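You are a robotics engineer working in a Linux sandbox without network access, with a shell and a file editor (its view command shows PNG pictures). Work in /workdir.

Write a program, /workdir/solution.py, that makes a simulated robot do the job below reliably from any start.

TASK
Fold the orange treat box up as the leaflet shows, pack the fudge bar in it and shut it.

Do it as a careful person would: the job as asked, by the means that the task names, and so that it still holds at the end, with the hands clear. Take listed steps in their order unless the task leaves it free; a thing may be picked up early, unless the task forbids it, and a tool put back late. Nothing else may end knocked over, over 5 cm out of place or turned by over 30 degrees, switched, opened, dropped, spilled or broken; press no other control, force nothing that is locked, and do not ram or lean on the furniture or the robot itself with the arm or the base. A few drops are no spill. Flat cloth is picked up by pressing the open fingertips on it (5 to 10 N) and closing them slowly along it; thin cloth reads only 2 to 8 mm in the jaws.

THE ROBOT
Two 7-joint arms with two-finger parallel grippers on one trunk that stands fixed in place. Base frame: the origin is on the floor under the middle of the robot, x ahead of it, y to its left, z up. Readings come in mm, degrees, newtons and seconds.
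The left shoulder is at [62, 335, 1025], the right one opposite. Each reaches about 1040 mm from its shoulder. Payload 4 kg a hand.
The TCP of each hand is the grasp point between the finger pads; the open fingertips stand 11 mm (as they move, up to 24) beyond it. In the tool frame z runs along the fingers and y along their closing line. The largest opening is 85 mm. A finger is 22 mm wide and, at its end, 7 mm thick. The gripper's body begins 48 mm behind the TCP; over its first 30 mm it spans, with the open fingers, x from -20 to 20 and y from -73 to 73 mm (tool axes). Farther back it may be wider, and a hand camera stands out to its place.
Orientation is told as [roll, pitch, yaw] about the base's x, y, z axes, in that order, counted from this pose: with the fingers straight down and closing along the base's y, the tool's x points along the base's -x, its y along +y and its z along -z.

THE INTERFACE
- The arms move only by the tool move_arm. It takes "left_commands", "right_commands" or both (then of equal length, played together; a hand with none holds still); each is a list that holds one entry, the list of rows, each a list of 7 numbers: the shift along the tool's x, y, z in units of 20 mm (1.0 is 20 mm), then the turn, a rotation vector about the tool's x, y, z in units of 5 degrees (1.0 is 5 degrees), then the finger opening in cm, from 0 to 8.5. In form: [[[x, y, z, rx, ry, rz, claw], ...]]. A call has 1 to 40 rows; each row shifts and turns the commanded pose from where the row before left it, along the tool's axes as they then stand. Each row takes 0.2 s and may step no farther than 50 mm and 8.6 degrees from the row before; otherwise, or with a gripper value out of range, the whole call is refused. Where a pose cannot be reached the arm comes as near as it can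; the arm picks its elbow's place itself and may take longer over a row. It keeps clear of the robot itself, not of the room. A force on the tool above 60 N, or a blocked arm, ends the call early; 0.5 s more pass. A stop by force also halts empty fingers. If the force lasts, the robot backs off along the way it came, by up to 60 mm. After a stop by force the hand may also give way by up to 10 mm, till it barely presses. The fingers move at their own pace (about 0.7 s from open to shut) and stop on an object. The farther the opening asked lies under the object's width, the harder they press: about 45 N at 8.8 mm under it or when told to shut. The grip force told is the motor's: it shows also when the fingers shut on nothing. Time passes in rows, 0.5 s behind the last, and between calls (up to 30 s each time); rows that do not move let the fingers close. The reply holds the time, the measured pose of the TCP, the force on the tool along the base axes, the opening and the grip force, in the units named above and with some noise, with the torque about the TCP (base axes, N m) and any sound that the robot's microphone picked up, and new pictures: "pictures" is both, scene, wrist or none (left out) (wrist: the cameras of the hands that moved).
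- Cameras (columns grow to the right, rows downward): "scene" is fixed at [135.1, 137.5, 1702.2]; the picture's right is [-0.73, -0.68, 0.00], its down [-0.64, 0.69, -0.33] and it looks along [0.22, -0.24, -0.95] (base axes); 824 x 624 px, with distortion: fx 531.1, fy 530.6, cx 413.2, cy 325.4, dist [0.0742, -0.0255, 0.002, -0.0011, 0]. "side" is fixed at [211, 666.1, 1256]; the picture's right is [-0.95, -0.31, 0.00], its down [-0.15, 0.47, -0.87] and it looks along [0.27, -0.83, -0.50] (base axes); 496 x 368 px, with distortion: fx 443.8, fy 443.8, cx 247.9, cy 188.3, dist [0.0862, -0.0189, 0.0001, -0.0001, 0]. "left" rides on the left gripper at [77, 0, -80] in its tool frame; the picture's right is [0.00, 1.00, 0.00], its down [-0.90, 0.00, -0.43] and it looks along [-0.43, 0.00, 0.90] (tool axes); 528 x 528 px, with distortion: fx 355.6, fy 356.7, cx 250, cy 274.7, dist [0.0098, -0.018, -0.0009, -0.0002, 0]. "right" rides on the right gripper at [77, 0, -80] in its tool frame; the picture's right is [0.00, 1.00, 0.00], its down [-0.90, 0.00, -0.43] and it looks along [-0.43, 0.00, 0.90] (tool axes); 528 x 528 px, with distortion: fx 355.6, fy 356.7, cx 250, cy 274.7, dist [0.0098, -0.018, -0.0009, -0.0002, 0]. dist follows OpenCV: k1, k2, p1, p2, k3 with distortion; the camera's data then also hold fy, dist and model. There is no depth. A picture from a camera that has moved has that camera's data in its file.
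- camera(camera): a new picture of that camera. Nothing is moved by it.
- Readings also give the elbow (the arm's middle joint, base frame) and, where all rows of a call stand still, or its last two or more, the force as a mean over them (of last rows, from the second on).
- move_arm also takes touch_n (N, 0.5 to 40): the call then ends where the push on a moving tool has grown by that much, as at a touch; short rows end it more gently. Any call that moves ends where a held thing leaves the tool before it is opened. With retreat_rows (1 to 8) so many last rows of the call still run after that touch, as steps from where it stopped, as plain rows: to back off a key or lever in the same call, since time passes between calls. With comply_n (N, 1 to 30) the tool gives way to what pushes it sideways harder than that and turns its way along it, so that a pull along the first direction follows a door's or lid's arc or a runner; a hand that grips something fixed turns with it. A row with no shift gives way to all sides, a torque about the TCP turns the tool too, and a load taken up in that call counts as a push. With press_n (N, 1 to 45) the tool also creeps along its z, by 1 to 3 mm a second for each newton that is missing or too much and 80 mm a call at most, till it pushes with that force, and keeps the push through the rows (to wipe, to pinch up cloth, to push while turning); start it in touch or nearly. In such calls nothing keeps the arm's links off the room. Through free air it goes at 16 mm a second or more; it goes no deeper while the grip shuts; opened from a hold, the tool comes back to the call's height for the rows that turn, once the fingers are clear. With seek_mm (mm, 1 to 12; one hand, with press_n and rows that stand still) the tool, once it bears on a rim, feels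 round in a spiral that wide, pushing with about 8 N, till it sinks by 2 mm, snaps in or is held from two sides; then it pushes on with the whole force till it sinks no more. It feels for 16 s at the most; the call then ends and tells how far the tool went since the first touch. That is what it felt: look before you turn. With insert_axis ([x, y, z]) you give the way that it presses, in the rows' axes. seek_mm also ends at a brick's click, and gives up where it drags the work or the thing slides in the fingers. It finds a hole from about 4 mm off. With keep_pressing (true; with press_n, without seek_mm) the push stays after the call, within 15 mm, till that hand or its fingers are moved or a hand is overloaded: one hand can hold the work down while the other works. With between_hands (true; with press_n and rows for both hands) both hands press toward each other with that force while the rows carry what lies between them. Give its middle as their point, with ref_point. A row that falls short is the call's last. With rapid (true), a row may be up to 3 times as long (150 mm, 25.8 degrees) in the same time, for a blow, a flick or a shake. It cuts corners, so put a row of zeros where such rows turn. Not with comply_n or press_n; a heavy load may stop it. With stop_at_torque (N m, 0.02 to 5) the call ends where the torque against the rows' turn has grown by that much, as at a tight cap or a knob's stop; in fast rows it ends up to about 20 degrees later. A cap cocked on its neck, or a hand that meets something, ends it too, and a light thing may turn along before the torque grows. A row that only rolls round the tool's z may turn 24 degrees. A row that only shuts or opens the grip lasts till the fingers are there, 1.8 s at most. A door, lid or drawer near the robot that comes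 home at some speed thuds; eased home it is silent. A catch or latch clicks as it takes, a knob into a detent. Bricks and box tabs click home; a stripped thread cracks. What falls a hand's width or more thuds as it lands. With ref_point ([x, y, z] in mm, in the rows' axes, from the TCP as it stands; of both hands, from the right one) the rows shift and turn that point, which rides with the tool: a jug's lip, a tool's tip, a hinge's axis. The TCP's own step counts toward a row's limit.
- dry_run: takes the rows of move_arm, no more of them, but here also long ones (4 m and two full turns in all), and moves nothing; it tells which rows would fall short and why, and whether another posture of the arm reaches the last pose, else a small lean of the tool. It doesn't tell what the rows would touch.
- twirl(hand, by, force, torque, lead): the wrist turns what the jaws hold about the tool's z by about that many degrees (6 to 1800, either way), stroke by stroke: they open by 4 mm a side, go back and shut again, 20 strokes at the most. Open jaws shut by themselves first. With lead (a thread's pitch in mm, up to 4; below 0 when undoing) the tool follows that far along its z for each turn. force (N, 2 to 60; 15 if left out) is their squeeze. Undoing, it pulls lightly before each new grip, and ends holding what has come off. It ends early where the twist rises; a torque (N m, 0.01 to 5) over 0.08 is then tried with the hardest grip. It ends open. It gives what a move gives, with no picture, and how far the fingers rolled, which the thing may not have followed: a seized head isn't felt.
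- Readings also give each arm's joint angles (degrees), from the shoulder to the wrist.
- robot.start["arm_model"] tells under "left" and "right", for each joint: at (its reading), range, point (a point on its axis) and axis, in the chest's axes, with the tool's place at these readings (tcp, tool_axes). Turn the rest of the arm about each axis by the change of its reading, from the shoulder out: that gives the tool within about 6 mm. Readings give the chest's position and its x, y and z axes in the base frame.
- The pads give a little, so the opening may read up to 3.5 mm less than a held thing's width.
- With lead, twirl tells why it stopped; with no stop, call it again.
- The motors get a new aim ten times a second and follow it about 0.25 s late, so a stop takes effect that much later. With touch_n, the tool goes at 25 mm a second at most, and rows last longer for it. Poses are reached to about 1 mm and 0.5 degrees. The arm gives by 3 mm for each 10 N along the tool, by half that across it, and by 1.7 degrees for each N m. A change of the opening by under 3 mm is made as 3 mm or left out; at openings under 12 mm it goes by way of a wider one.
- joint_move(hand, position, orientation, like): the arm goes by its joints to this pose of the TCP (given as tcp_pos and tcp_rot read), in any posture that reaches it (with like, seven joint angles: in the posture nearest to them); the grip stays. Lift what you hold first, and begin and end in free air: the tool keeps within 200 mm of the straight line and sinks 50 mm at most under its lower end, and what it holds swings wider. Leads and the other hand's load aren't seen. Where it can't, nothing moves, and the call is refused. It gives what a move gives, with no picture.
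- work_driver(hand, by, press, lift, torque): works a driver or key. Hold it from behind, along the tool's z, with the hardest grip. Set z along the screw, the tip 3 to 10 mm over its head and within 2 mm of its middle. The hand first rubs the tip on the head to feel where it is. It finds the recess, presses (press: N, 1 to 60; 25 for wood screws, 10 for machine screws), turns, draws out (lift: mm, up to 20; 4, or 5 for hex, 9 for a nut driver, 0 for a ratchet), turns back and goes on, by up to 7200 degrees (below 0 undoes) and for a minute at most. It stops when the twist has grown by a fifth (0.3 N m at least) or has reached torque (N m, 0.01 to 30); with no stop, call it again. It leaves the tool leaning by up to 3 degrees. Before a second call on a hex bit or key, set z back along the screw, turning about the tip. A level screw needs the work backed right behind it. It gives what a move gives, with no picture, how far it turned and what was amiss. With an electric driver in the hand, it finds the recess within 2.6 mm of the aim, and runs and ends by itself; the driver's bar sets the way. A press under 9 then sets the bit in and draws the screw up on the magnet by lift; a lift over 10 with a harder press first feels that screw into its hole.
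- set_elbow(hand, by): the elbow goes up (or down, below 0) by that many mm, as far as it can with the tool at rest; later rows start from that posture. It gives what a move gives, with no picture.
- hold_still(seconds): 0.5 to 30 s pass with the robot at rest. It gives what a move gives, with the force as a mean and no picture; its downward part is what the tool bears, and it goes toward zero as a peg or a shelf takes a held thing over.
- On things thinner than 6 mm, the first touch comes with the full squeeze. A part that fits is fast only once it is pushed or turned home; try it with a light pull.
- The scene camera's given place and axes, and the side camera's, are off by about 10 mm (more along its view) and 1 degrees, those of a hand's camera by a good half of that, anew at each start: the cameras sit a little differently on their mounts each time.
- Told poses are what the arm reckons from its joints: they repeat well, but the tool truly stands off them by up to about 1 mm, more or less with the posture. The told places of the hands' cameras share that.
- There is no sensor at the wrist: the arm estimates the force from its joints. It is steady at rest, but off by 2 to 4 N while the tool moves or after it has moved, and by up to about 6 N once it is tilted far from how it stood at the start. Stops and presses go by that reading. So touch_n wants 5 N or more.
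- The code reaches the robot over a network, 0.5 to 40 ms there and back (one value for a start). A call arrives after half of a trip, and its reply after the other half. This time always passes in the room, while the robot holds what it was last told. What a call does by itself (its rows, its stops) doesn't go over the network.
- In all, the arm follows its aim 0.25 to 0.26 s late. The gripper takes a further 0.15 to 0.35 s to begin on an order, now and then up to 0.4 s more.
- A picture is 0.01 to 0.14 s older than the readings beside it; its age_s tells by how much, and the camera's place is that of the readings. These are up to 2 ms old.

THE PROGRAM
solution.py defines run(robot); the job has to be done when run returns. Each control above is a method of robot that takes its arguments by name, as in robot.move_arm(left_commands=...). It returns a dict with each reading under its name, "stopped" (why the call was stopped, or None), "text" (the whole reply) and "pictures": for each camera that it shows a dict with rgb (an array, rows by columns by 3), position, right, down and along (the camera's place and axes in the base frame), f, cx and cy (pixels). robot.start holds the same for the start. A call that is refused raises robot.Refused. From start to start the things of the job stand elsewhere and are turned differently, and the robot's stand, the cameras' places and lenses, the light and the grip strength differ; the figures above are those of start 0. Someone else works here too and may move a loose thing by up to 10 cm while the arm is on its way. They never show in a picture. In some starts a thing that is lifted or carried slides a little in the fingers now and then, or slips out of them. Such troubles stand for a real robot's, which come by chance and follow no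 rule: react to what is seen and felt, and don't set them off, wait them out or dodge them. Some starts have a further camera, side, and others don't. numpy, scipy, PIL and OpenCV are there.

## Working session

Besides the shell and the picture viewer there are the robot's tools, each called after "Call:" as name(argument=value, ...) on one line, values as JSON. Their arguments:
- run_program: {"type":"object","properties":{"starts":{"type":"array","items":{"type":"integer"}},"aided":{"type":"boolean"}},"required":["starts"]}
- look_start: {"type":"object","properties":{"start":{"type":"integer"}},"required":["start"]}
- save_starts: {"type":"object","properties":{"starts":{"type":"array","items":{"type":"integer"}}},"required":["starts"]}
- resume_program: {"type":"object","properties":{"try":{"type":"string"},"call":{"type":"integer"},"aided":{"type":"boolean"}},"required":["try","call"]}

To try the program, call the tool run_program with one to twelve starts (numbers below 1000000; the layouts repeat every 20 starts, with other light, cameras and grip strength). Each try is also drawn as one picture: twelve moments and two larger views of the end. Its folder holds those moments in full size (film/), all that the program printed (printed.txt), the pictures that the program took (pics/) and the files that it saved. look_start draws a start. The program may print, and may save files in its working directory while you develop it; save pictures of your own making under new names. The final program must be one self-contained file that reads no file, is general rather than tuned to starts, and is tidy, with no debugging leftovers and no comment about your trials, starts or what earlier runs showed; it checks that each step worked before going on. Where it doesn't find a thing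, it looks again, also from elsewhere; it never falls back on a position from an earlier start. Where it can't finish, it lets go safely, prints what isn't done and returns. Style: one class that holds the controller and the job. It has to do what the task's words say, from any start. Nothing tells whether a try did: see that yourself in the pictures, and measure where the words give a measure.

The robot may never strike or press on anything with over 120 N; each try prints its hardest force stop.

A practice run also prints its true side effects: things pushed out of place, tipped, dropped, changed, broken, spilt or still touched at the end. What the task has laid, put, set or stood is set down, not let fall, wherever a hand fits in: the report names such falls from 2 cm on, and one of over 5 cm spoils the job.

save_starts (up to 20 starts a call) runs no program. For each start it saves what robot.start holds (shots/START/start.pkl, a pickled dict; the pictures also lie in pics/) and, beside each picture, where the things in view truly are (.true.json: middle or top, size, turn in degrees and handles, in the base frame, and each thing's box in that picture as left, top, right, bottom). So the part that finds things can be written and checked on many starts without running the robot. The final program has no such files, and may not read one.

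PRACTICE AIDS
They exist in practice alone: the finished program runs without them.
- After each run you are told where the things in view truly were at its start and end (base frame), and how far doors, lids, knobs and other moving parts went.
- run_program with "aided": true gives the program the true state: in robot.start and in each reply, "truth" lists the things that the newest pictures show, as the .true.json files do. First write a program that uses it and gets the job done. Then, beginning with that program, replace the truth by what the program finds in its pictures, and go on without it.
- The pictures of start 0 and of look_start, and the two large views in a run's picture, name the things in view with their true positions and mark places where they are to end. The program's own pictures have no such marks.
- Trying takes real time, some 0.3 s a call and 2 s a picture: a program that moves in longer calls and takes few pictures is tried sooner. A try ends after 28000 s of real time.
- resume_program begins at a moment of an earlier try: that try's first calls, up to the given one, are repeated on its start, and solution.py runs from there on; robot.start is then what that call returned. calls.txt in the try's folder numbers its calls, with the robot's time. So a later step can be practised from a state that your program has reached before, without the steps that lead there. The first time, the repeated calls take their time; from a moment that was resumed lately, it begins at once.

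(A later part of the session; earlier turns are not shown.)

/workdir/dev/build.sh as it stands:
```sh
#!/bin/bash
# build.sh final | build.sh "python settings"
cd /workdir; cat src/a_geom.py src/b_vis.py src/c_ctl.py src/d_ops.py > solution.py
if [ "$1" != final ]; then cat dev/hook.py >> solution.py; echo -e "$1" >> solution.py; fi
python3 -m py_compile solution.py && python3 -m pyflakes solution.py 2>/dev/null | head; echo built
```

```bash
cd /workdir && cat src/d_ops.py
```

```text
    # ------------------------------------------------------------------------ the fudge bar

    def pick_fudge(self):
        """Takes the bar gently by its long sides with the left hand and lifts it off the table."""
        def grip(height, opening=68, near=None):
            near = self.aim[LEFT][5] if near is None else near
            return vec(self.fudge['x'], self.fudge['y'], self.fudge['z'] - self.state['z'] + self.table[LEFT] + height,
                       0, 0, near + wrap(self.fudge['yaw'] - near, 180), opening)

        self.find_fudge()
        self.withdraw(self.lookouts(420, 0, 250))
        place = vec(self.fudge['x'], self.fudge['y'])
        yaw, wing = easy_yaw(LEFT, place), self.pose(LEFT, (-116, 52, 0))[:2] - place
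        if self.state['back'] > 35 and np.linalg.norm(wing) < 150:      # the camera has to pass the lid
            yaw += wrap(bearing(*wing) - yaw).clip(-125, 125)
        self.go(LEFT, grip(260, 85, yaw))
        for height, slack in ((130, 40), (70, 25), (35, 8)):
            self.go(LEFT, grip(height))
            self.follow_fudge(slack)
        if self.go(LEFT, grip(33), grip(9), step=4, touch_n=6):
            raise RuntimeError('a finger has met something')
        self.follow_fudge(8)
        self.go(LEFT, grip(9), grip(9, 56))
        self.close_gently()
        self.carry(grip(22, self.hold), step=7)

    def close_gently(self):
        """Shuts the fingers just enough to hold the bar. The jaws stop only to a millimetre and drive on
        hard if they fall well short, so it takes some light touches till one comes out right."""
        place, self.hold = self.aim[LEFT][:6], FUDGE[1] - 0.9
        for touch in range(30):
            self.go(LEFT, np.r_[place, self.hold + 4], *[np.r_[place, self.hold]] * 3)
            squeeze = np.mean([self.robot.hold_still(seconds=0.5)['left_grasp_force'] for _ in range(4)])
            if squeeze > 1.7:
                return
            self.hold -= 0.3 if squeeze < 0.3 or touch == 0 else 0.02
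        raise RuntimeError('the fingers do not find the fudge bar')

    def follow_fudge(self, slack):
        """Corrects the bar's place by a picture of the hand that is coming down on it."""
        seen = self.spot_fudge(self.photograph([LEFT]), self.fudge['z'])
        if not seen or np.hypot(*(seen[key] - self.fudge[key] for key in 'xy')) > slack:
            raise RuntimeError('the fudge bar is not where it was seen')
        self.fudge = seen

    def holds_fudge(self):
        return self.reply['left_grasp_force'] > 0.7

    def carry(self, *poses, step=20, **options):
        if self.go(LEFT, *poses, step=step, carrying=True, **options) or not self.holds_fudge():
            raise RuntimeError('the fudge bar has met something' if self.holds_fudge() else
                               'the fudge bar is not in the fingers')

    def set_fudge_down(self):
        spot = self.aim[LEFT]

        def at(height, opening):
            return np.r_[spot[:2], self.table[LEFT] + height, spot[3:6], opening]

        self.go(LEFT, at(8.5, self.hold), step=4, touch_n=10)
        height = self.aim[LEFT][2] - self.table[LEFT]
        self.go(LEFT, *[at(height, 62)] * 5, at(height + 50, 62), step=15)

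    def work_zone(self):
        """The cells of the table that the blank and the fingers are still going to pass over."""
        stations = [(self.state['x'], self.state['y'], self.state['yaw'])]
        if self.state['front'] < 35:
            stations = [*self.plan_shift()[0], (*self.place, SQUARE)]
        stations += [(FOLDING_PLACE[0], stations[-1][1], SQUARE), (*FOLDING_PLACE, SQUARE)]
        flat, solids = {**self.state, **dict.fromkeys(HINGES, 0)}, []
        for start, end in zip(stations, stations[1:]):
            end = vec(*end[:2], start[2] + wrap(end[2] - start[2]))
            for place in np.linspace(start, end, 2 + int(np.abs((end - start) * (1, 1, 4)).max() / 20)):
                solids += box_solids({**flat, **dict(zip(PLACE, place))})
        beyond = MAP_X - FOLDING_PLACE[0]
        hands = (beyond > -30) & (beyond < (200 if self.place == FOLDING_PLACE else 30))
        return footprint(solids) | hands & (abs(MAP_Y[:, None] - FOLDING_PLACE[1]) < 290)

    def fudge_is_clear(self):
        self.fudge = self.spot_fudge(self.views, self.state['z']) or self.fudge
        room = cv2.distanceTransform(1 - self.work_zone(), cv2.DIST_L2, 5) * CELL
        return room[footprint(fudge_solids(self.fudge)) > 0].min() > 10

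    def park_fudge(self):
        """Sets the bar aside, where the folding will not touch it."""
        room = cv2.distanceTransform(1 - self.work_zone(), cv2.DIST_L2, 5) * CELL
        room = np.minimum(room, cv2.distanceTransform(self.bare, cv2.DIST_L2, 5) * CELL + 10)
        x, y = np.meshgrid(MAP_X, MAP_Y)
        reach = np.hypot(x - SHOULDER[LEFT][0], y - SHOULDER[LEFT][1])
        way = np.hypot(x - self.fudge['x'], y - self.fudge['y']) + 500 * (x > FOLDING_PLACE[0])
        options = []
        for yaw, size in ((0, FUDGE[1::-1]), (90, FUDGE[:2])):
            gap = cv2.erode(room, np.ones([length // CELL + 1 for length in size], np.uint8))
            merit = np.where((reach > 300) & (reach < 640) & (y > 0), np.minimum(gap, 32) - way / 40, -np.inf)
            options.append((merit.max(), x.flat[merit.argmax()], y.flat[merit.argmax()], yaw))
        _, x, y, yaw = max(options)
        self.pick_fudge()
        easy = easy_yaw(LEFT, vec(x, y))
        self.carry(self.table_pose(LEFT, (x, y, 22), yaw=easy + wrap(yaw - easy, 180), opening=self.hold))
        self.set_fudge_down()
        self.fudge.update(x=x, y=y, yaw=yaw)

    def pack_fudge(self):
        """Carries the bar low to the box's left, lifts it over the wall and lowers it as far as the
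        hand fits in. If the way is not clear, the bar goes back on the table."""
        def over(height, opening=None, x=0, y=-8):
            return self.pose(LEFT, (x, y - (height - 22) * 0.12, height), (0, -7), 90, opening or self.hold)

        self.pick_fudge()
        start, beside = self.aim[LEFT], over(25, x=-175, y=-55)
        way = [start, np.r_[beside[:3], start[3:]], beside, over(76, x=-160, y=-35), over(76, y=-15), over(72)]
        if self.fudge_offset() < 90:        # it was leaning on the rim
            way = [start, np.r_[start[:2], self.table[LEFT] + 90, start[3:]], over(90), over(72)]
        try:
            self.carry(*way[1:], step=25)
            self.check_box([RIGHT])
            self.carry(over(22), step=5, touch_n=8)
        except RuntimeError:
            if self.holds_fudge():
                reached = np.argmin([np.linalg.norm((pose - self.aim[LEFT])[:6]) for pose in way])
                self.carry(*way[reached::-1])
                self.set_fudge_down()
            raise
        self.go(LEFT, *[over(22, 53)] * 5)
        self.go(LEFT, over(100, 53), over(130, 53, -120, -35), step=15)

    def fudge_offset(self):
        return np.hypot(self.fudge['x'] - self.state['x'], self.fudge['y'] - self.state['y'])

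    def is_packed(self):
        self.find_fudge()
        return self.fudge_offset() < 42 and self.fudge['z'] < self.state['z'] + 20

    # ------------------------------------------------------------------------ the flat blank

    def is_at(self, place, slack=15):
        return (np.hypot(self.state['x'] - place[0], self.state['y'] - place[1]) < slack
                and abs(wrap(self.state['yaw'] - SQUARE)) < slack / 3)

    def plan_shift(self):
        """The places through which two fingertips, set in opposite inner corners of the blank, take
        it toward its place; and the corner of the left one."""
        start, goal = vec(self.state['x'], self.state['y']), vec(*self.place)
        yaw = self.state['yaw']
        wanted, options = wrap(SQUARE - yaw), []
        rim = np.vstack([outline for *_, outline in PANELS.values()])
        for corner in itertools.product((139, -139), (64.5, -64.5)):
            slant = wrap(yaw + bearing(*corner) - 90)       # of the line between the hands
            turn = np.clip(slant + wanted, -100, 100) - slant
            path = [(*start, yaw)]
            for share in np.linspace(0, 1, int(abs(turn) / 6) + 3):
                x, y = start + (goal - start) * share
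                axes = rotation(0, 0, yaw + turn * share)[:2, :2]
                x = min(x, self.edge + WORK_DEPTH - (rim @ axes[0]).max())
                path.append((max(x, self.edge + 14 + abs(axes[0] @ corner)), y, yaw + turn * share))
            arms = [rotation(0, 0, place[2])[:2, :2] @ corner for place in path]
            reaches = vec(*(np.linalg.norm(place[:2] - side * arm - SHOULDER[hand])
                            for place, arm in zip(path, arms) for side, hand in HAND.items()))
            cost = (abs(wanted - turn) + 0.1 * max(abs(slant), abs(slant + turn)) + 1000 * (abs(slant) > 100)
                    + 2 * abs(reaches - reaches.clip(*WRIST_REACH)).max()
                    + 2 * max(0, self.edge + 10 + abs(arms[0][0]) - start[0]))
            options.append((cost, path, corner))
        return min(options)[1:]

    def shift_blank(self):
        path, corner = self.plan_shift()
        middle = (path[0][2] + path[-1][2]) / 2

        def finger(side, place, height, clearance=0):
            point = -side * (vec(*corner) + np.sign(corner) * clearance)
            pose = self.pose(HAND[side], (*point, height), box=dict(zip(PLACE, place)))
            pose[2] += 2 * (pose[0] < self.edge + 8)        # so that it cannot catch on the table's edge
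            easy = easy_yaw(HAND[side], vec(*path[len(path) // 2][:2]) + (0, -side * 130))
            pose[5] = easy + wrap(middle - SQUARE - easy, 180) + place[2] - middle
            return pose

        def both(*stations):
            return {hand: [finger(side, *station) for station in stations] for side, hand in HAND.items()}

        self.approach(**both((path[0], 110, 10)))
        self.move(**both((path[0], 12, 10)))
        self.move(**both((path[0], -1, 10), (path[0], -1, 10), (path[0], -1)), step=5)
        self.move(**both(*[(place, -1) for place in path[1:]]), step=20)
        self.move(**both((path[-1], 0, 5), (path[-1], 60, 5)))
        self.state.update(zip(PLACE, path[-1]))

    # ------------------------------------------------------------- the front and back walls

    def front_holder(self, y, height):
        return self.pose(RIGHT, (0, y, height), (17, 36), -115)

    def front_lifter(self, y, height):
        """Open fingertips whose inner edges bear on the front wall's cut edge."""
        return self.pose(LEFT, (0, y, height), opening=50, tool_point=(-11, 0, 0))

    def break_back_crease(self):
        """Holds the back wall down and levers the floor up by the front edge, so that this crease
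        gives before the lid's does when the back is raised."""
        def lever(radius, angle, lift=0):
            return self.front_lifter(52.5 - radius * cos(angle), radius * sin(angle) + lift)

        self.approach(left=[lever(185, 0, 120)], right=[self.front_holder(76, 120)])
        self.move([lever(165, 0, 15)], [self.front_holder(76, 20)])
        self.move([lever(159, 0, -1.5)], [self.front_holder(76, -8)], step=4)
        self.go(LEFT, lever(148, 0, -1.5), step=5)
        self.go(LEFT, *[lever(148, a) for a in arc(0, 50, 4)], step=20)
        self.go(LEFT, *[lever(148, a) for a in arc(50, 22, 6)], lever(172, 22), lever(185, 0, 60), step=20)
        self.go(RIGHT, self.front_holder(76, 20), self.front_holder(76, 80), step=15)

    def break_front_crease(self):
        """Presses on the front wall's cut edge and lifts it by friction."""
        def edge(angle):
            return self.front_lifter(-52.5 - 35 * cos(angle), 42 * sin(angle))

        self.approach(left=[self.front_lifter(-132, 120)], right=[self.front_holder(24, 120)])
        self.move([self.front_lifter(-112.5, 15)], [self.front_holder(24, 20)])
        self.move([self.front_lifter(-106.5, -1.5)], [self.front_holder(24, -17)], step=4)
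        self.move([self.front_lifter(-87.5, -1.5)], [self.front_holder(15, -17)], step=5)
        self.go(LEFT, *map(edge, arc(0, 42, 6)), step=8)
        self.move([self.front_lifter(-97.5, 42), self.front_lifter(-115, 70)],
                  [self.front_holder(24, -10), self.front_holder(24, 30)], step=15)

    def raise_front(self):
        """Pushes the front wall up and well over, as it springs back by half."""
        def finger(out, height, lean=0):
            return self.pose(LEFT, (-24, -52.5 - out, height), (0, -lean), tool_point=(-11, 0, 0))

        def face(angle):
            return finger(36 * cos(angle) + 1.5 * sin(angle), 1.4 + 36 * sin(angle) - 1.5 * cos(angle),
                          np.clip((angle - 90) * 0.6, 0, 22))

        start = self.state['front']
        out, height = 49 * cos(start) + 1.4 * sin(start), max(49 * sin(start) - 14, -0.5)
        under = 49 * sin(start) - height
        self.approach(left=[finger(75, 120)], right=[self.front_holder(24, 120)])
        self.move([finger(out + 8, height + 12)], [self.front_holder(24, 20)])
        self.move([finger(out + 4, height)], [self.front_holder(24, -10)], step=5)
        self.go(LEFT, finger(out - 5, height),
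                *[finger(49 * cos(a) + 1.4 * sin(a) - 5 * (90 - a) / (90 - start), 49 * sin(a) - under)
                  for a in arc(start, 90, 10)], *map(face, arc(90, 146, 10)), step=10)
        self.go(LEFT, *map(face, arc(146, 60, 15)), finger(60, 60), finger(80, 150), step=25)
        self.go(RIGHT, self.front_holder(24, 20), self.front_holder(24, 100))

    def side_holder(self, side, height, y=0, lean=35):
        """A fingertip on the flat side wall."""
        return self.pose(HAND[side], (side * 122, y, height), (side * lean, 0), -side * 90)

    def raise_back(self):
        """Swings the back wall up and well over by the far end of the lid."""
        def finger(out, height):
            return self.pose(RIGHT, (-35, 52.5 + out, height), tool_point=(11, 0, 0))

        start, length = self.state['back'], 193.5
        out, height = length * cos(start), length * sin(start)
        under = min(20, height)

        def face(angle):
            radius = length - under
            return finger(radius * cos(angle) + 1.5 * sin(angle), 1.4 + radius * sin(angle) - 1.5 * cos(angle))

        self.approach(left=[self.side_holder(-1, 120, -18, 45)], right=[finger(120, height + 130)])
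        self.move([self.side_holder(-1, 15, -18, 45)], [finger(out + 16, height + 45)])
        self.go(LEFT, self.side_holder(-1, 0, -18, 45), step=4)
        self.go(RIGHT, finger(out + 12, height + 3), finger(out + 5, height - under), step=15)
        self.go(RIGHT, finger(out - 3, height - under),
                *[finger(length * cos(a) - 3, length * sin(a) - under) for a in arc(start, 90, 8)],
                *map(face, arc(90, 144, 8)), step=25)
        self.go(RIGHT, *map(face, arc(144, 55, 8)), finger(130, 230))
        self.move([self.side_holder(-1, 20, -18, 45), self.side_holder(-1, 120, -18, 45)], [finger(100, 260)])
< truncated lines 270-392 >
...rs, or steadies the far wall."""
        hand, other = HAND[side], HAND[-side]

        def clamp(angle, rise):
            (y1, z1), (y0, z0) = [(end * (52.5 + up * cos(angle) - out * sin(angle)), 1.4 + up * sin(angle) + out * cos(angle))
                                  for end, out, up in ((1, 35, 40), (-1, 44, 34.1))]
            return self.pose(other, (-side * 87, (y0 + y1) / 2, (z0 + z1) / 2 + rise),
                             (-side * 5, -bearing(y1 - y0, z1 - z0)), -side * 90, min(85, np.hypot(y1 - y0, z1 - z0) - 4))

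        def finger(x, height, opening=38, lean=38):
            return self.inner_finger(side, x, height, opening, lean, -3, -6)

        def outer(angle, lean=38):
            return finger(88.2 + 43 * cos(angle) + 1.4 * sin(angle), 1.4 + 43 * sin(angle) - 1.4 * cos(angle), 38, lean)

        if self.is_locked(-side):
            self.approach(**{other: [self.wall_presser(-side, 130)], hand: [finger(200, 130, lean=30)]})
            self.go(other, self.wall_presser(-side, 60))
            self.go(other, self.wall_presser(-side, 45), step=4)
        else:
            start = min(self.state['front'], self.state['back']) - 3
            self.approach(**{other: [clamp(start, 90)], hand: [finger(200, 130, lean=30)]})
            self.go(other, clamp(start, 8))
            self.go(other, clamp(start, -3), step=4)
            self.go(other, *[clamp(a, -4.5) for a in arc(start, 92, 7) for _ in range(3)])
            lowest = self.measured(other)[2]
            for rise in np.arange(-1.5, 4):     # walls that lean inward would get under the rolled one
                self.go(other, clamp(92, rise))
                if self.measured(other)[2] > lowest + 1.4:
                    break
        self.creased.discard(side)
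        self.clicked.discard(side)
        self.go(hand, finger(185, 30))
        self.go(hand, finger(150, 26), finger(130, 28), *map(outer, arc(40, 90, 10)), step=10)
        self.go(hand, outer(90, 0), finger(89.6, 28, lean=0), step=6, turn=5)
        self.go(hand, *[finger(89.6, height, opening, 0)
                        for opening, height in ((30, 26), (24, 24), (19, 22), (14, 22)) for _ in range(3)])

    def lock_side(self, side):
        """Pinches the rolled wall lightly and strokes down it, which draws the inner wall's tabs into
        their slots; then presses on its top."""
        hand, clicks = HAND[side], self.clicks

        def fingers(height, opening=0):
            return self.wall_presser(side, height, opening)

        if self.is_rolled(side):
            pinch = 2
            self.approach(**{hand: [fingers(130, 38)]})
            self.go(hand, fingers(62, 38))
            self.go(hand, fingers(22, 38), step=5, touch_n=12)
            self.go(hand, *[np.r_[self.aim[hand][:6], 14]] * 3)
        else:
            pinch = 5.5
            self.roll_side(side)
        if self.force(hand)[2] > 14 or self.aim[hand][2] > self.table[hand] + 26:
            raise RuntimeError('a finger has landed on the wall')
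        self.go(hand, *[fingers(22, pinch)] * 5)
        if not 8 < self.reply[hand + '_width'] < 13:
            raise RuntimeError('the inner wall has not rolled over')
        self.go(hand, fingers(1, pinch), step=2, touch_n=40)
        self.go(hand, fingers(8, pinch), *[fingers(8, 25)] * 4, fingers(75, 25), *[fingers(70)] * 4)
        if self.reply[hand + '_width'] > 1.5 and self.reply[hand + '_grasp_force'] > 5:
            raise RuntimeError('the wall has sprung open')
        self.go(hand, fingers(58), fingers(39), step=3)
        if self.clicks == clicks:
            self.go(hand, fingers(31), step=2)
        if self.clicks > clicks:
            self.clicked.add(side)
        self.move(**{h: [np.r_[aim[:2], aim[2] + rise, aim[3:]] for rise in (25, 90)]
                     for h, aim in self.aim.items() if aim[2] < self.table[h] + 150})

    # ------------------------------------------------------------------------------ the lid

    def lid_pitch(self):
        """0 with the lid upright, 90 with it shut."""
        return self.state['back'] + self.state['lid'] - 90

    @staticmethod
    def on_lid(pitch, along, inside=0):
        """The y and z of a point that far along the lid from its hinge, and that far off its inner face."""
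        return vec(52.5 - along * sin(pitch) - inside * cos(pitch), 50.5 + along * cos(pitch) - inside * sin(pitch))

    def on_tuck(self, pitch, bend, along, outside=0):
        angle = pitch + bend
        return self.on_lid(pitch, 101.6) + (outside * cos(angle) - along * sin(angle), along * cos(angle) + outside * sin(angle))

    def fold_wings(self):
        """Pinches both wings, turns them in and leads them into the tray; then lays the lid down."""
        start, entered = self.lid_pitch(), 45

        def wing(side, fold, pitch, opening, along=67, out=0, upright=0, depth=30):
            return self.pose(HAND[side], (side * (77 + out), *self.on_lid(pitch, along)), (0, upright - pitch),
                             -side * (90 + fold), opening, (depth, 0, 0))

        def both(*stations):
            return {hand: [wing(side, *station) for station in stations] for side, hand in HAND.items()}

        def leave(side):
            self.go(HAND[side], *[wing(side, 95, entered, 20)] * 4, wing(side, 95, entered, 20, 96, 0, 5, 33), step=15)
            self.go(HAND[side], wing(side, 90, entered, 20, 96, 70, 12, 33),
                    self.pose(HAND[side], (side * 170, 0, 150), (0, 0), 180, 20))

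        def hook(pitch, rise, slack):
            y, height = self.on_lid(pitch, 122, -1.4)
            opening = 23 * sin(pitch) + 3 + slack
            return self.pose(RIGHT, (35, y - opening / 2, height + rise + 3), (15, 0), 90, opening)

        self.approach(**both((0, start, 30, 170, 60)))
        self.move(**both((0, start, 30, 120, 10)))
        self.move(**both((0, start, 30), *[(0, start, 0)] * 6), step=15)
        self.move(**both(*[(fold, start, 0) for fold in arc(0, 95, 7)]))
        self.move(**both(*[(95, pitch, 0) for pitch in arc(start, entered, 5)]))
        leave(1)
        self.go(RIGHT, self.pose(RIGHT, (170, 0, 200), (8, 0), 90, 20), hook(entered, 50, 6), hook(entered, 8, 6))
        self.go(RIGHT, hook(entered, 2, 3), hook(entered, 0, 3), step=4)
        leave(-1)
        self.go(RIGHT, hook(50, 0, 4), *[hook(54, 0, 14)] * 3, *[hook(pitch, 0, 14) for pitch in arc(54, 88, 5)], step=12)
        self.go(RIGHT, hook(65, 10, 14), hook(65, 80, 14), step=12)

    def wings_are_in(self):
        return self.lid_pitch() > 42 and min(self.state['left wing'], self.state['right wing']) > (
            45 if self.tuck_is_in() else 70)

    def rear_fingers(self, y, height, lean=10):
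        return self.pose(LEFT, (0, y, height), (0, lean), 180, 50, (-11, 0, 0))

    def tuck_fingers(self, y, height, lean=0):
        return self.pose(RIGHT, (0, y, height), (0, -lean), 0, 50, (-11, 0, 0))

    def lid_presser(self, pitch, rise=0):
        return self.pose(LEFT, (-20, *self.on_lid(pitch, 65, -1.4) + (0, rise)), (-15, 20), 180, 0, (-11, 0, 0))

    def crease_tuck(self):
        """Lays the lid flat and bends the tuck flap over the front wall's edge."""
        start = self.lid_pitch()
        y, height = self.on_tuck(start, 0, 30)
        self.approach(left=[self.rear_fingers(44, 170)], right=[self.tuck_fingers(-100, 190)])
        self.move([self.rear_fingers(44, 70)], [self.tuck_fingers(y, height + 15)])
        self.move([self.rear_fingers(44, 47)],
                  [self.tuck_fingers(*self.on_tuck(pitch, 0, 30, 1.4)) for pitch in arc(start, 90, 6)], step=8)
        self.go(RIGHT, *[self.tuck_fingers(-54 - 23 * cos(a) - sin(a), 52 - 23 * sin(a) + cos(a))
                         for a in arc(0, 75, 8)], step=6)
        self.go(RIGHT, self.tuck_fingers(-85, 35), self.tuck_fingers(-105, 45), self.tuck_fingers(-125, 90), step=10)
        self.go(LEFT, self.rear_fingers(44, 70), step=10)

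    def shut_lid(self):
        """Pushes the tuck flap's tip back behind the front wall and stands on that wall as a shoehorn,
        while the other hand presses the lid down."""
        start = self.lid_pitch()
        y, height = self.on_tuck(start, self.state['tuck'], 43)

        self.approach(left=[self.rear_fingers(62, 170, 0)], right=[self.tuck_fingers(y - 20, 170)])
        self.move([self.rear_fingers(62, 70, 0)], [self.tuck_fingers(y - 14, height + 20)])
        self.move([self.rear_fingers(58, 42, 6), self.rear_fingers(52, 42, 12)],
                  [self.tuck_fingers(y - 10, height - 10), self.tuck_fingers(y - 3, height - 10)], step=8)
        self.go(RIGHT, *[self.tuck_fingers(y + (-43 - y) * share, max(54, height - 10 + (60 - height) * min(1, share * 1.2)))
                         for share in (0.33, 0.66, 1)], step=5)
        self.go(RIGHT, self.tuck_fingers(-44, 44), step=3)
        self.go(LEFT, self.rear_fingers(60, 45, 12), self.rear_fingers(60, 80, 15), self.rear_fingers(40, 110, 20),
                self.lid_presser(56, 15), step=20)
        if self.go(LEFT, *map(self.lid_presser, arc(56, 73, 4)), step=4, touch_n=17):
            raise RuntimeError('the tuck flap has landed on the front wall')
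        self.go(RIGHT, self.tuck_fingers(-55, 54, 5), self.tuck_fingers(-100, 120, 5), step=15)
        self.press_lid(73)

    def press_lid(self, start):
        self.go(LEFT, *map(self.lid_presser, arc(start, 95, 4)), step=4, touch_n=30)
        self.go(LEFT, self.lid_presser(90, 10), self.lid_presser(90, 60), step=10)

    def press_lid_home(self):
        start = self.lid_pitch()
        self.approach(left=[self.lid_presser(start, 100)])
        self.go(LEFT, self.lid_presser(start, 12))
        self.press_lid(start)

    def tuck_is_in(self):
        return self.lid_pitch() > 70 and self.state['tuck'] > 70

    def is_shut(self):
        return self.lid_pitch() > 86 and self.tuck_is_in() and self.wings_are_in()

    # ------------------------------------------------------------------------------ the job

    def attempt(self, task, action, expected=None):
        """Does a step once and looks at what has come of it."""
        self.task = task
        self.tries[task] += 1
        if self.tries[task] > TRIES:
            raise RuntimeError(f'it has not worked in {TRIES} tries')
        try:
            action()
        except (RuntimeError, self.robot.Refused) as trouble:
            print(f'While {task}: {trouble}.')
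            self.let_go()
        self.look(expected)

    def make_ready(self):
        """Sees to it that the fudge bar is out of the way and the box stands at its place."""
        while self.place is not None:
            if not self.fudge_is_clear():
                self.attempt('setting the fudge bar aside', self.park_fudge)
            elif self.is_at(self.place):
                return
            elif self.state['front'] < 35:
                self.attempt('turning the blank', self.shift_blank)
            else:
                self.attempt('sliding the box', self.drag_tray)

    def until(self, task, is_done, action, expected=None):
        """Repeats a step till it has worked."""
        while not is_done():
            self.make_ready()
            self.attempt(task, action, expected)

    def fold(self, task, action, angles):
        """A step that has worked when some hinges stand at the first of two angles at least; the
        second is the one to be expected."""
        self.until(task, lambda: all(self.state[hinge] >= angle[0] for hinge, angle in angles.items()), action,
                   {hinge: angle[1] for hinge, angle in angles.items()})

    def prepare_side(self, side):
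        name = HAND[side]
        if self.state[name + ' outer'] < 15:
            self.fold(f'curling the {name} wall', lambda: self.curl_side(side), {name + ' inner': (12, 45)})
        self.until(f'creasing the {name} wall', lambda: side in self.creased and self.state[name + ' outer'] > 15,
                   lambda: self.crease_side(side), {name + ' outer': 30, name + ' top': 44, name + ' inner': 19})

    def finish_side(self, side):
        name = HAND[side]
        square = dict.fromkeys(['front', 'back', *(f'{name} {part}' for part in ('outer', 'top', 'inner'))], 90)
        while not self.is_locked(side):
            if not self.is_rolled(side):
                self.prepare_side(side)
            self.make_ready()
            self.attempt(f'locking the {name} wall', lambda: self.lock_side(side), square)
        square.update({name + ' front ear': 90, name + ' back ear': 90})
        self.state.update(square)
        self.loose = [hinge for hinge in self.loose if hinge not in square]

    def close_box(self):
        while not self.is_shut():
            if self.lid_pitch() < 15 and not self.is_at(self.place, 25):
                self.attempt('sliding the box', self.drag_tray)
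            elif not self.wings_are_in():
                self.attempt('folding the wings in', self.fold_wings, {'lid': 64, 'left wing': 88, 'right wing': 88})
            elif self.state['tuck'] < 10:
                self.attempt('creasing the tuck flap', self.crease_tuck, {'lid': 64, 'tuck': 23})
            elif not self.tuck_is_in():
                self.attempt('shutting the lid', self.shut_lid, {'lid': 91, 'tuck': 90})
            else:
                self.attempt('pressing the lid home', self.press_lid_home, {'lid': 91})

    def raise_ends(self):
        self.place = max(345, self.edge + 122), RAISING_Y
        self.fold('creasing the back wall', self.break_back_crease, {'back': (7, 16)})
        self.fold('creasing the front wall', self.break_front_crease, {'front': (7, 15)})
        self.fold('raising the front wall', self.raise_front, {'front': (55, 69)})
        self.fold('raising the back wall', self.raise_back, {'back': (52, 65)})

    def build_sides(self):
        self.place = FOLDING_PLACE
        for side in (1, -1):
            self.fold(f'folding the {HAND[side]} ears in', lambda: self.fold_ears(side),
                      {f'{HAND[side]} {end} ear': (65, 86) for end in ('front', 'back')})
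        for side in (1, -1):
            self.prepare_side(side)
        for side in (1, -1):
            self.finish_side(side)

    def pack(self):
        while not self.is_packed():
            if not self.is_at(self.place):
                self.make_ready()
            self.attempt('packing the fudge bar', self.pack_fudge)

    def work(self):
        self.survey()
        self.until('gauging the cameras', lambda: self.calibrated, self.calibrate)
        self.raise_ends()
        self.build_sides()
        self.pack()
        self.close_box()

    def run(self):
        try:
            self.work()
            print('The box is folded, packed and shut.')
        except (RuntimeError, self.robot.Refused) as trouble:
            self.let_go()
            print(f'Not done: {self.task} and what follows it ({trouble}).')


def run(robot):
    BoxFolder(robot).run()
```

```bash
cd /workdir && sed -n 268,395p src/d_ops.py; cat dev/hook.py; cat dev/L
```

```text
        self.go(RIGHT, *map(face, arc(144, 55, 8)), finger(130, 230))
        self.move([self.side_holder(-1, 20, -18, 45), self.side_holder(-1, 120, -18, 45)], [finger(100, 260)])

    def drag_tray(self):
        """Pinches the front wall and slides the box to the folding place."""
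        angle = self.state['front']
        height = 32 if self.clicked else 25         # above a packed bar
        point, lean = vec(-45, -52.5 - height / np.tan(np.radians(angle)) * 0.4, height), (angle - 90) * 0.4

        def pinch(rise, opening, box=None):
            return self.pose(LEFT, point + (0, 0, rise), (0, lean), 90, opening, box=box)

        goal = dict(x=self.place[0], y=self.place[1], yaw=self.state['yaw'] + wrap(SQUARE - self.state['yaw']))
        self.approach(left=[pinch(90, 50)])
        self.go(LEFT, pinch(0, 50), *[pinch(0, 0)] * 5)
        self.go(LEFT, pinch(0, 0, dict(goal, y=self.state['y'])), pinch(0, 0, goal), step=20)
        self.state.update(goal)
        self.go(LEFT, *[pinch(0, 40)] * 4, pinch(80, 40))

    # ------------------------------------------------------------ the ears and the side walls

    def fold_ears(self, side):
        """Sweeps the ears of one side in till they lie on their wall; they spring back to square."""
        hand, other = HAND[side], HAND[-side]
        ends = [end for end, name in ((1, 'back'), (-1, 'front')) if self.state[f'{hand} {name} ear'] < 65]

        def finger(end, out, inward, height, lean_out, lean_in):
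            return self.pose(hand, (side * (85 + out), end * (52.5 - inward), height),
                             (side * lean_out, -lean_in * (end > 0)), side * 90)

        self.approach(**{other: [self.side_holder(-side, 120)], hand: [finger(1, 100, 52, 130, 30, 0)]})
        self.go(other, self.side_holder(-side, 15))
        self.go(other, self.side_holder(-side, -1), step=4)
        for end in ends:
            for step, path in (
                    (35, [(100, -50, 90, 35, 0), (34, -50, 12, 35, 0), (34, -20, 12, 35, 0)]),
                    (10, [(38, 0, 12, 35, 0), (34, 18, 12, 30, 5), (20, 30, 12, 20, 12), (0, 32, 12, 12, 18),
                          (-20, 28, 12, 5, 20), (-32, 17, 12, 0, 20), (-34, 8, 12, 0, 20)]),
                    (25, [(-34, 25, 20, 0, 20), (-30, 45, 75, 0, 20), (-10, 55, 110, 10, 20),
                          (90, 55, 120, 30, 5)])):
                self.go(hand, *[finger(end, *station) for station in path], step=step)
        self.go(other, self.side_holder(-side, 20))

    def floor_holder(self, side, height):
        """Fingertips on the floor; steeper where the camera has to pass over a raised wall."""
        x, lean = (50, 19) if self.state[HAND[side] + ' outer'] > 15 else (25, 25)
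        return self.pose(HAND[side], (side * x, -8, height), (side * lean, -5), side * 90)

    def inner_finger(self, side, x, height, opening, lean, y=0, lean_y=0):
        """Open fingers across a side wall, with the outer one's tip at the given place."""
        return self.pose(HAND[side], (side * x, y, height), (side * lean, lean_y), 0, opening,
                         (0, -side * opening / 2, 0))

    def side_edge(self, side):
        """How far out and how high the free edge of a side wall is."""
        angles = np.cumsum([self.state[f'{HAND[side]} {part}'] for part in ('outer', 'top', 'inner')])
        return 88.2 + cos(angles) @ (49.1, 6.9, 48.3), sin(angles) @ (49.1, 6.9, 48.3)

    def curl_side(self, side):
        """Presses on the inner wall's cut edge and curls it up by friction."""
        hand, other = HAND[side], HAND[-side]

        def finger(x, height, opening=36, lean=12):
            return self.inner_finger(side, x, height, opening, lean)

        def edge(angle, press=1):
            bearing_on, bend = max(0, angle - 12), min(angle / 2, 13)
            return finger(
                137.3 + 6.9 * cos(bend) + 48.3 * cos(angle) - press * np.interp(angle, (30, 70), (11, 7)) * cos(bearing_on),
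                6.9 * sin(bend) + 48.3 * sin(angle) - press * 3.5 * sin(bearing_on) + min(angle / 10, 1))

        self.approach(**{other: [self.floor_holder(-side, 130)], hand: [finger(205, 130)]})
        self.move(**{other: [self.floor_holder(-side, 15)], hand: [finger(203, 15)]})
        self.move(**{other: [self.floor_holder(-side, -9)], hand: [finger(198, 0)]}, step=5)
        self.go(hand, finger(181.5, 0), step=4)
        self.go(hand, *map(edge, arc(0, 108, 7)), step=7)
        self.go(hand, edge(105, -3), finger(165, 75), finger(200, 70))
        self.go(other, self.floor_holder(-side, 15), self.floor_holder(-side, 110))

    def crease_side(self, side):
        """Pinches the inner wall, pulls the outer wall upright by it, then takes it lower down and
        bends the crease at the outer wall's top."""
        hand, other = HAND[side], HAND[-side]
        x, height = self.side_edge(side)

        def finger(x, height, opening=70, lean=20):
            return self.inner_finger(side, x, height, opening, lean)

        def pull(angle, opening=0, rise=5):
            return self.pose(hand, (side * (88.2 + 56 * cos(angle)), 0, 1.4 + 56 * sin(angle) + rise), opening=opening)

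        def bend(angle, lean, opening=0, back=2):
            return self.pose(hand, (side * (88.2 + 49.1 * cos(angle)), 0, 1.4 + 49.1 * sin(angle)),
                             (-side * lean, 0), 0, opening, (0, 0, back))

        self.approach(**{other: [self.floor_holder(-side, 130)], hand: [finger(x + 10, 130)]})
        self.move(**{other: [self.floor_holder(-side, 15)], hand: [finger(x + 10, height + 10)]})
        self.move(**{other: [self.floor_holder(-side, -9)], hand: [finger(x + 10, max(1, height - 28))]}, step=6)
        self.go(hand, finger(x - 5, max(1, height - 28)), finger(165, 10, 50, 10), pull(0, 30, 7), step=10)
        self.go(hand, *[pull(0)] * 6, *map(pull, arc(0, 90, 9)), step=10)
        for opening in (14, 20):
            self.go(hand, *[pull(90, opening)] * 4)
            if self.reply[hand + '_grasp_force'] < 6:
                break
        self.go(hand, bend(90, 0, opening), *[bend(90, 0)] * 8, step=4)
        if self.force(hand)[2] > 11 or not 1.5 < self.reply[hand + '_width'] < 6:
            raise RuntimeError('the fingers do not hold the wall at its crease')
        self.go(hand, *[bend(a, (90 - a) * 0.36) for a in arc(90, 12, 8)], step=8)
        self.go(hand, bend(20, 12), bend(28, 0), *[bend(28, 0, 30)] * 3, bend(28, 0, 40, 75), step=20)
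        self.go(other, self.floor_holder(-side, 15), self.floor_holder(-side, 110))
        self.creased.add(side)

    def is_rolled(self, side):
        """A side wall stays upright only when it is hooked over its ears."""
        return self.state[HAND[side] + ' outer'] > 75

    def is_locked(self, side):
        return side in self.clicked and self.is_rolled(side)

    def wall_presser(self, side, height, opening=0):
        return self.pose(HAND[side], (side * 84.8, -3, height), (0, -6), 0, opening)

    def roll_side(self, side):
        """Rolls a side wall over its ears. Meanwhile the other hand holds the front and back walls
        upright by their far ears, or steadies the far wall."""
        hand, other = HAND[side], HAND[-side]

        def clamp(angle, rise):


# ======================================================================= dev hook
import json,sys,time,pickle
np.set_printoptions(precision=1,suppress=True,linewidth=200)
_log=open('log.txt','w')
def log(*a): _log.write(' '.join(str(x) for x in a)+'\n'); _log.flush()
TN={'front':'front wall','back':'back wall','lid':'lid','tuck':'tuck flap'}; AB={'front':'F','back':'B','lid':'lid','tuck':'tk'}
for _h in(LEFT,RIGHT):
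    for _a,_b,_c in(('front ear','front ear','fe'),('back ear','back ear','be'),('outer','outer wall','O'),('top','wall top','T'),('inner','inner wall','I'),('wing','lid wing','w')):
        TN[f'{_h} {_a}']=f'{_h} {_b}'; AB[f'{_h} {_a}']=_h[0]+_c
class Spy:
    def __init__(s,r): s.r=r; s.start=r.start; s.Refused=r.Refused; s.n=0; s.T={}; s.seen={}; s.t=0; s.note(r.start)
    def note(s,rep):
        s.seen={t['name']:t for t in rep.get('truth') or []}; s.T.update(s.seen); s.t=rep.get('time',s.t)
    def __getattr__(s,name):
        def f(**k):
            try: rep=getattr(s.r,name)(**k)
            except s.Refused as e: log('REFUSED',name,str(e)[:200]); raise
            s.n+=1; s.note(rep); return rep
        return f
def true_state(T,st):
    b=T['orange treat box']; A=[(0,0)]; Q=[b['centre'][:2]]
    for k,v in {'front wall':(0,-52.5),'back wall':(0,52.5),'left outer wall':(-88.2,0),'right outer wall':(88.2,0)}.items():
        if 'orange treat box '+k in T: A.append(v); Q.append(T['orange treat box '+k]['pivot'][:2])
    A=np.array(A,float); Q=np.array(Q,float); yaw=b['yaw']
    if len(A)>3:
        a=A-A.mean(0); q=Q-Q.mean(0); y2=bearing((a*q).sum(),(a[:,0]*q[:,1]-a[:,1]*q[:,0]).sum()); yaw+=np.clip(wrap(y2-yaw),-.5,.5)
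    c=(Q-A@rotation(0,0,yaw)[:2,:2].T).mean(0); out=dict(st,x=c[0],y=c[1],yaw=yaw)
    for h in HINGES:
        if 'orange treat box '+TN[h] in T: out[h]=T['orange treat box '+TN[h]]['now']
    return out
class Dev(BoxFolder):
    def __init__(s,robot):
        s.spy=Spy(robot); super().__init__(s.spy); s.k=0; s.after=None; s.lastf=s.laste=None; s.last={}; s.shown={}; s.fresh={}
    def caller(s):
        f=sys._getframe(2)
        while f.f_code.co_name in('go','move','carry','approach'): f=f.f_back
        return f'{f.f_code.co_name}:{f.f_lineno-f.f_code.co_firstlineno}'
    def angles(s,T):
        b=T.get('orange treat box')
        if not b: return ''
        d=rotation(0,0,s.state['yaw']).T@(vec(*b['centre'])-(s.state['x'],s.state['y'],740))
        dy=wrap(b['yaw']-s.state['yaw']); out=f"box[{d[0]:.0f} {d[1]:.0f} {d[2]:.0f}] {dy:.0f} t{b['tilt']} " if max(abs(d[0]),abs(d[1]),abs(d[2]-1.4),abs(dy),b['tilt'])>2.2 else ''
        for h in HINGES:
            t=T.get('orange treat box '+TN[h])
            if t and (abs(t['now']-s.shown.get(h,0))>2.5 or h in FINE): s.shown[h]=t['now']; out+=f"{AB[h]}={t['now']:.{1 if h in FINE else 0}f} "
        return out
    def move(s,left=(),right=(),**k):
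        tag=s.caller()
        if tag.split(':')[0] in PICS: k['pictures']='wrist' if PICS[tag.split(':')[0]] else 'both'
        try: return super().move(left,right,**k)
        finally:
            out=f'. {s.spy.n} {tag} '; Rb=rotation(0,0,s.state['yaw']).T
            for h,p in((LEFT,left),(RIGHT,right)):
                F=Rb@s.force(h); e=Rb@(s.measured(h)-s.aim[h])[:3]; j=vec(*s.reply[h+'_joint angles'])
                if len(p) or np.linalg.norm(F)>6:
                    out+=f"{h[0].upper() if len(p) else h[0]}"+(f" e{np.round(e).astype(int)}" if np.linalg.norm(e)>2 else '')+(f" F{np.round(F).astype(int)}" if np.linalg.norm(F)>4 else '')+(f" w{s.reply[h+'_width']:.0f}/{s.reply[h+'_grasp_force']:.0f}" if s.reply[h+'_grasp_force']>1 and s.reply[h+'_width']>1.5 else '')+(f' J{np.round(j).astype(int)}' if (np.abs(j)>vec(165,118,165,140,165,111,168)).any() else '')+' '
            extra=[l for l in s.reply['text'].split('\n') if l and not any(l.startswith(x) for x in('time','left_','right_','chest','left joints allow','right joints allow'))]
            log(out.replace('[ ','[').replace('  ',' '),'|',s.angles(s.spy.seen) if 'pictures' in k or LIVE else '',*extra)
    def save(s,kind,views,**k):
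        s.k+=1
        pickle.dump(dict(kind=kind,task=s.task,call=s.spy.n,state=dict(s.state),truth=dict(s.spy.T),fresh=s.fresh,aim=dict(s.aim),edge=s.edge,table=dict(s.table),fudge=s.fudge,loose=s.loose,after=dict(s.after or s.state),creased=set(s.creased),clicked=set(s.clicked),hold=s.hold,place=s.place,bare=s.bare,white=s.white,views=[dict({a:v[a] for a in('hand','position','right','down','along','f','fy','cx','cy','dist')},n=v['n']) for v in views],**k),open(f'd{s.k:03d}_{kind}.pkl','wb'))
    def photograph(s,hands=(LEFT,RIGHT)):
        V=[]; s.fresh={}
        for h in hands:
            V+=super().photograph([h]); V[-1]['n']=s.spy.n; s.fresh.update(s.spy.seen)
        return V
    def box_has_moved(s,hands):
        V=s.photograph(hands); m=misfit(V,s.state)
        if HOVER or m>0.08: s.save('hover',V)
        b=s.fresh.get('orange treat box')
        if m>0.08 or b and np.hypot(b['centre'][0]-s.state['x'],b['centre'][1]-s.state['y'])>4: log('   HOVER misfit',round(m,2),b and b['centre'])
        return m>0.11
    def survey(s):
        super().survey(); log('survey edge',s.edge,'table',{h:round(z,1) for h,z in s.table.items()})
    def calibrate(s):
        super().calibrate(); log('calib',s.calibrated,*[vec(*[s.state[k] for k in MOUNT[h]]) for h in MOUNT])
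    def estimate(s,e):
        st,s.share=super().estimate(e); return st,s.share
    def spot_fudge(s,views,level=None):
        f=super().spot_fudge(views,level); t=s.fresh.get('fudge bar'); (len(views)==1 or not level) and s.save('fudge',views,level=level)
        if t and f:
            e=vec(f['x']-t['centre'][0],f['y']-t['centre'][1],f['z']+11-t['centre'][2],wrap(f['yaw']-t['yaw'],180))
            if len(views)==1: log('. 0 follow',e)
            if abs(e).max()>(4 if len(views)==1 else 9) and s.laste!=(t['centre'],len(views)) or t['centre']!=s.lastf: log('   fudge true',t['centre'],t['yaw'],'t',t['tilt'],'err',e,len(views)); s.laste=(t['centre'],len(views))
            s.lastf=t['centre']
        elif t and s.laste!=t['centre']: s.laste=t['centre']; log('   fudge NOT FOUND',t['centre'])
        elif f and not s.spy.T and len(views)==1: log('. 0 follow est',vec(*f.values()))
        if USE_TRUTH and t and t['centre'][2]>752: return dict(x=t['centre'][0],y=t['centre'][1],z=740,yaw=t['yaw'])
        return f
    def look(s,expected=None):
        old=dict(s.state); super().look(expected); new=s.after=s.state; s.state=old; s.save('look',s.views,expected=expected or {}); s.state=new; s.after=None
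        est=s.state; txt=''
        if 'orange treat box' in s.fresh:
            tr=true_state({**s.spy.T,**s.fresh},est); tr.update({k:v for k,v in true_state(s.fresh,est).items() if k in('x','y','yaw')})
            txt=f"TRUE {tr['x']:.0f} {tr['y']:.0f} {tr['yaw']:.0f} t{s.fresh['orange treat box']['tilt']} "+' '.join(f'{AB[h]}={tr[h]:.0f}' for h in HINGES if abs(tr[h]-s.last.get(h,0))>2.5); s.last=tr
            txt+=f" ERR {vec(est['x']-tr['x'],est['y']-tr['y'],wrap(est['yaw']-tr['yaw']))} "+' '.join(f'{AB[h]}{est[h]-tr[h]:+.0f}' for h in HINGES if abs(est[h]-tr[h])>(4 if h in('front','back','lid','tuck') else 10))
            if USE_TRUTH: s.state=tr
        else: txt=f"EST {est['x']:.0f} {est['y']:.0f} {est['yaw']:.0f} "+' '.join(f'{AB[h]}={est[h]:.0f}' for h in HINGES if abs(est[h])>2.5)
        log(f'LOOK {s.spy.n} t{s.spy.t:.0f} [{s.task}]',txt,f"q{getattr(s,'share',0):.2f}")
        if STOP and STOP(s): raise SystemExit
def print(*a): log('PRINT',*a); __builtins__['print'](*a) if isinstance(__builtins__,dict) else __builtins__.print(*a)
def run(robot):
    d=Dev(robot)
    if SAVED:
        d.state.update(SAVED['state']); d.edge=SAVED['edge']; d.table=SAVED.get('table',{LEFT:740.,RIGHT:739.6}); d.fudge=SAVED.get('fudge'); d.calibrated=True; d.bare=np.uint8((MAP_X>d.edge)&(MAP_X<d.edge+400)&(abs(MAP_Y[:,None])<340)); d.__dict__.update({k:SAVED[k] for k in('loose','creased','clicked','hold') if k in SAVED})
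        for h,k in((LEFT,1),(RIGHT,-1)):
            d.aim[h][6]=min(85,round(d.reply[h+'_width'])); d.aim[h][5]=easy_yaw(h,vec(*d.reply[h+'_tcp_pos']))-k*d.reply[h+'_joint angles'][6]
        d.read_aims()
    try: d.run()
    except SystemExit: pass
    log('END',d.task,d.spy.n,'calls')
SAVED=None; FINE=(); PICS={}; LIVE=False; HOVER=False; USE_TRUTH=False; STOP=None
#!/bin/bash
# L [pattern] [run] : show log lines
d=$(ls -d /workdir/runs/${2:-}* | sort -V | tail -1); echo $d
grep -E "${1:-^[^.]}" $d/log.txt | grep -vE '^\. [0-9]+ [a-z_]+:[0-9]+ (L |R |L R ) ?\| *$' | sed -E 's/  +/ /g; s/; the commanded pose.*//; s/np.float64//g' | cut -c1-${3:-220}
```

```bash
cd /workdir && dev/build.sh ""
```

```text
built
```

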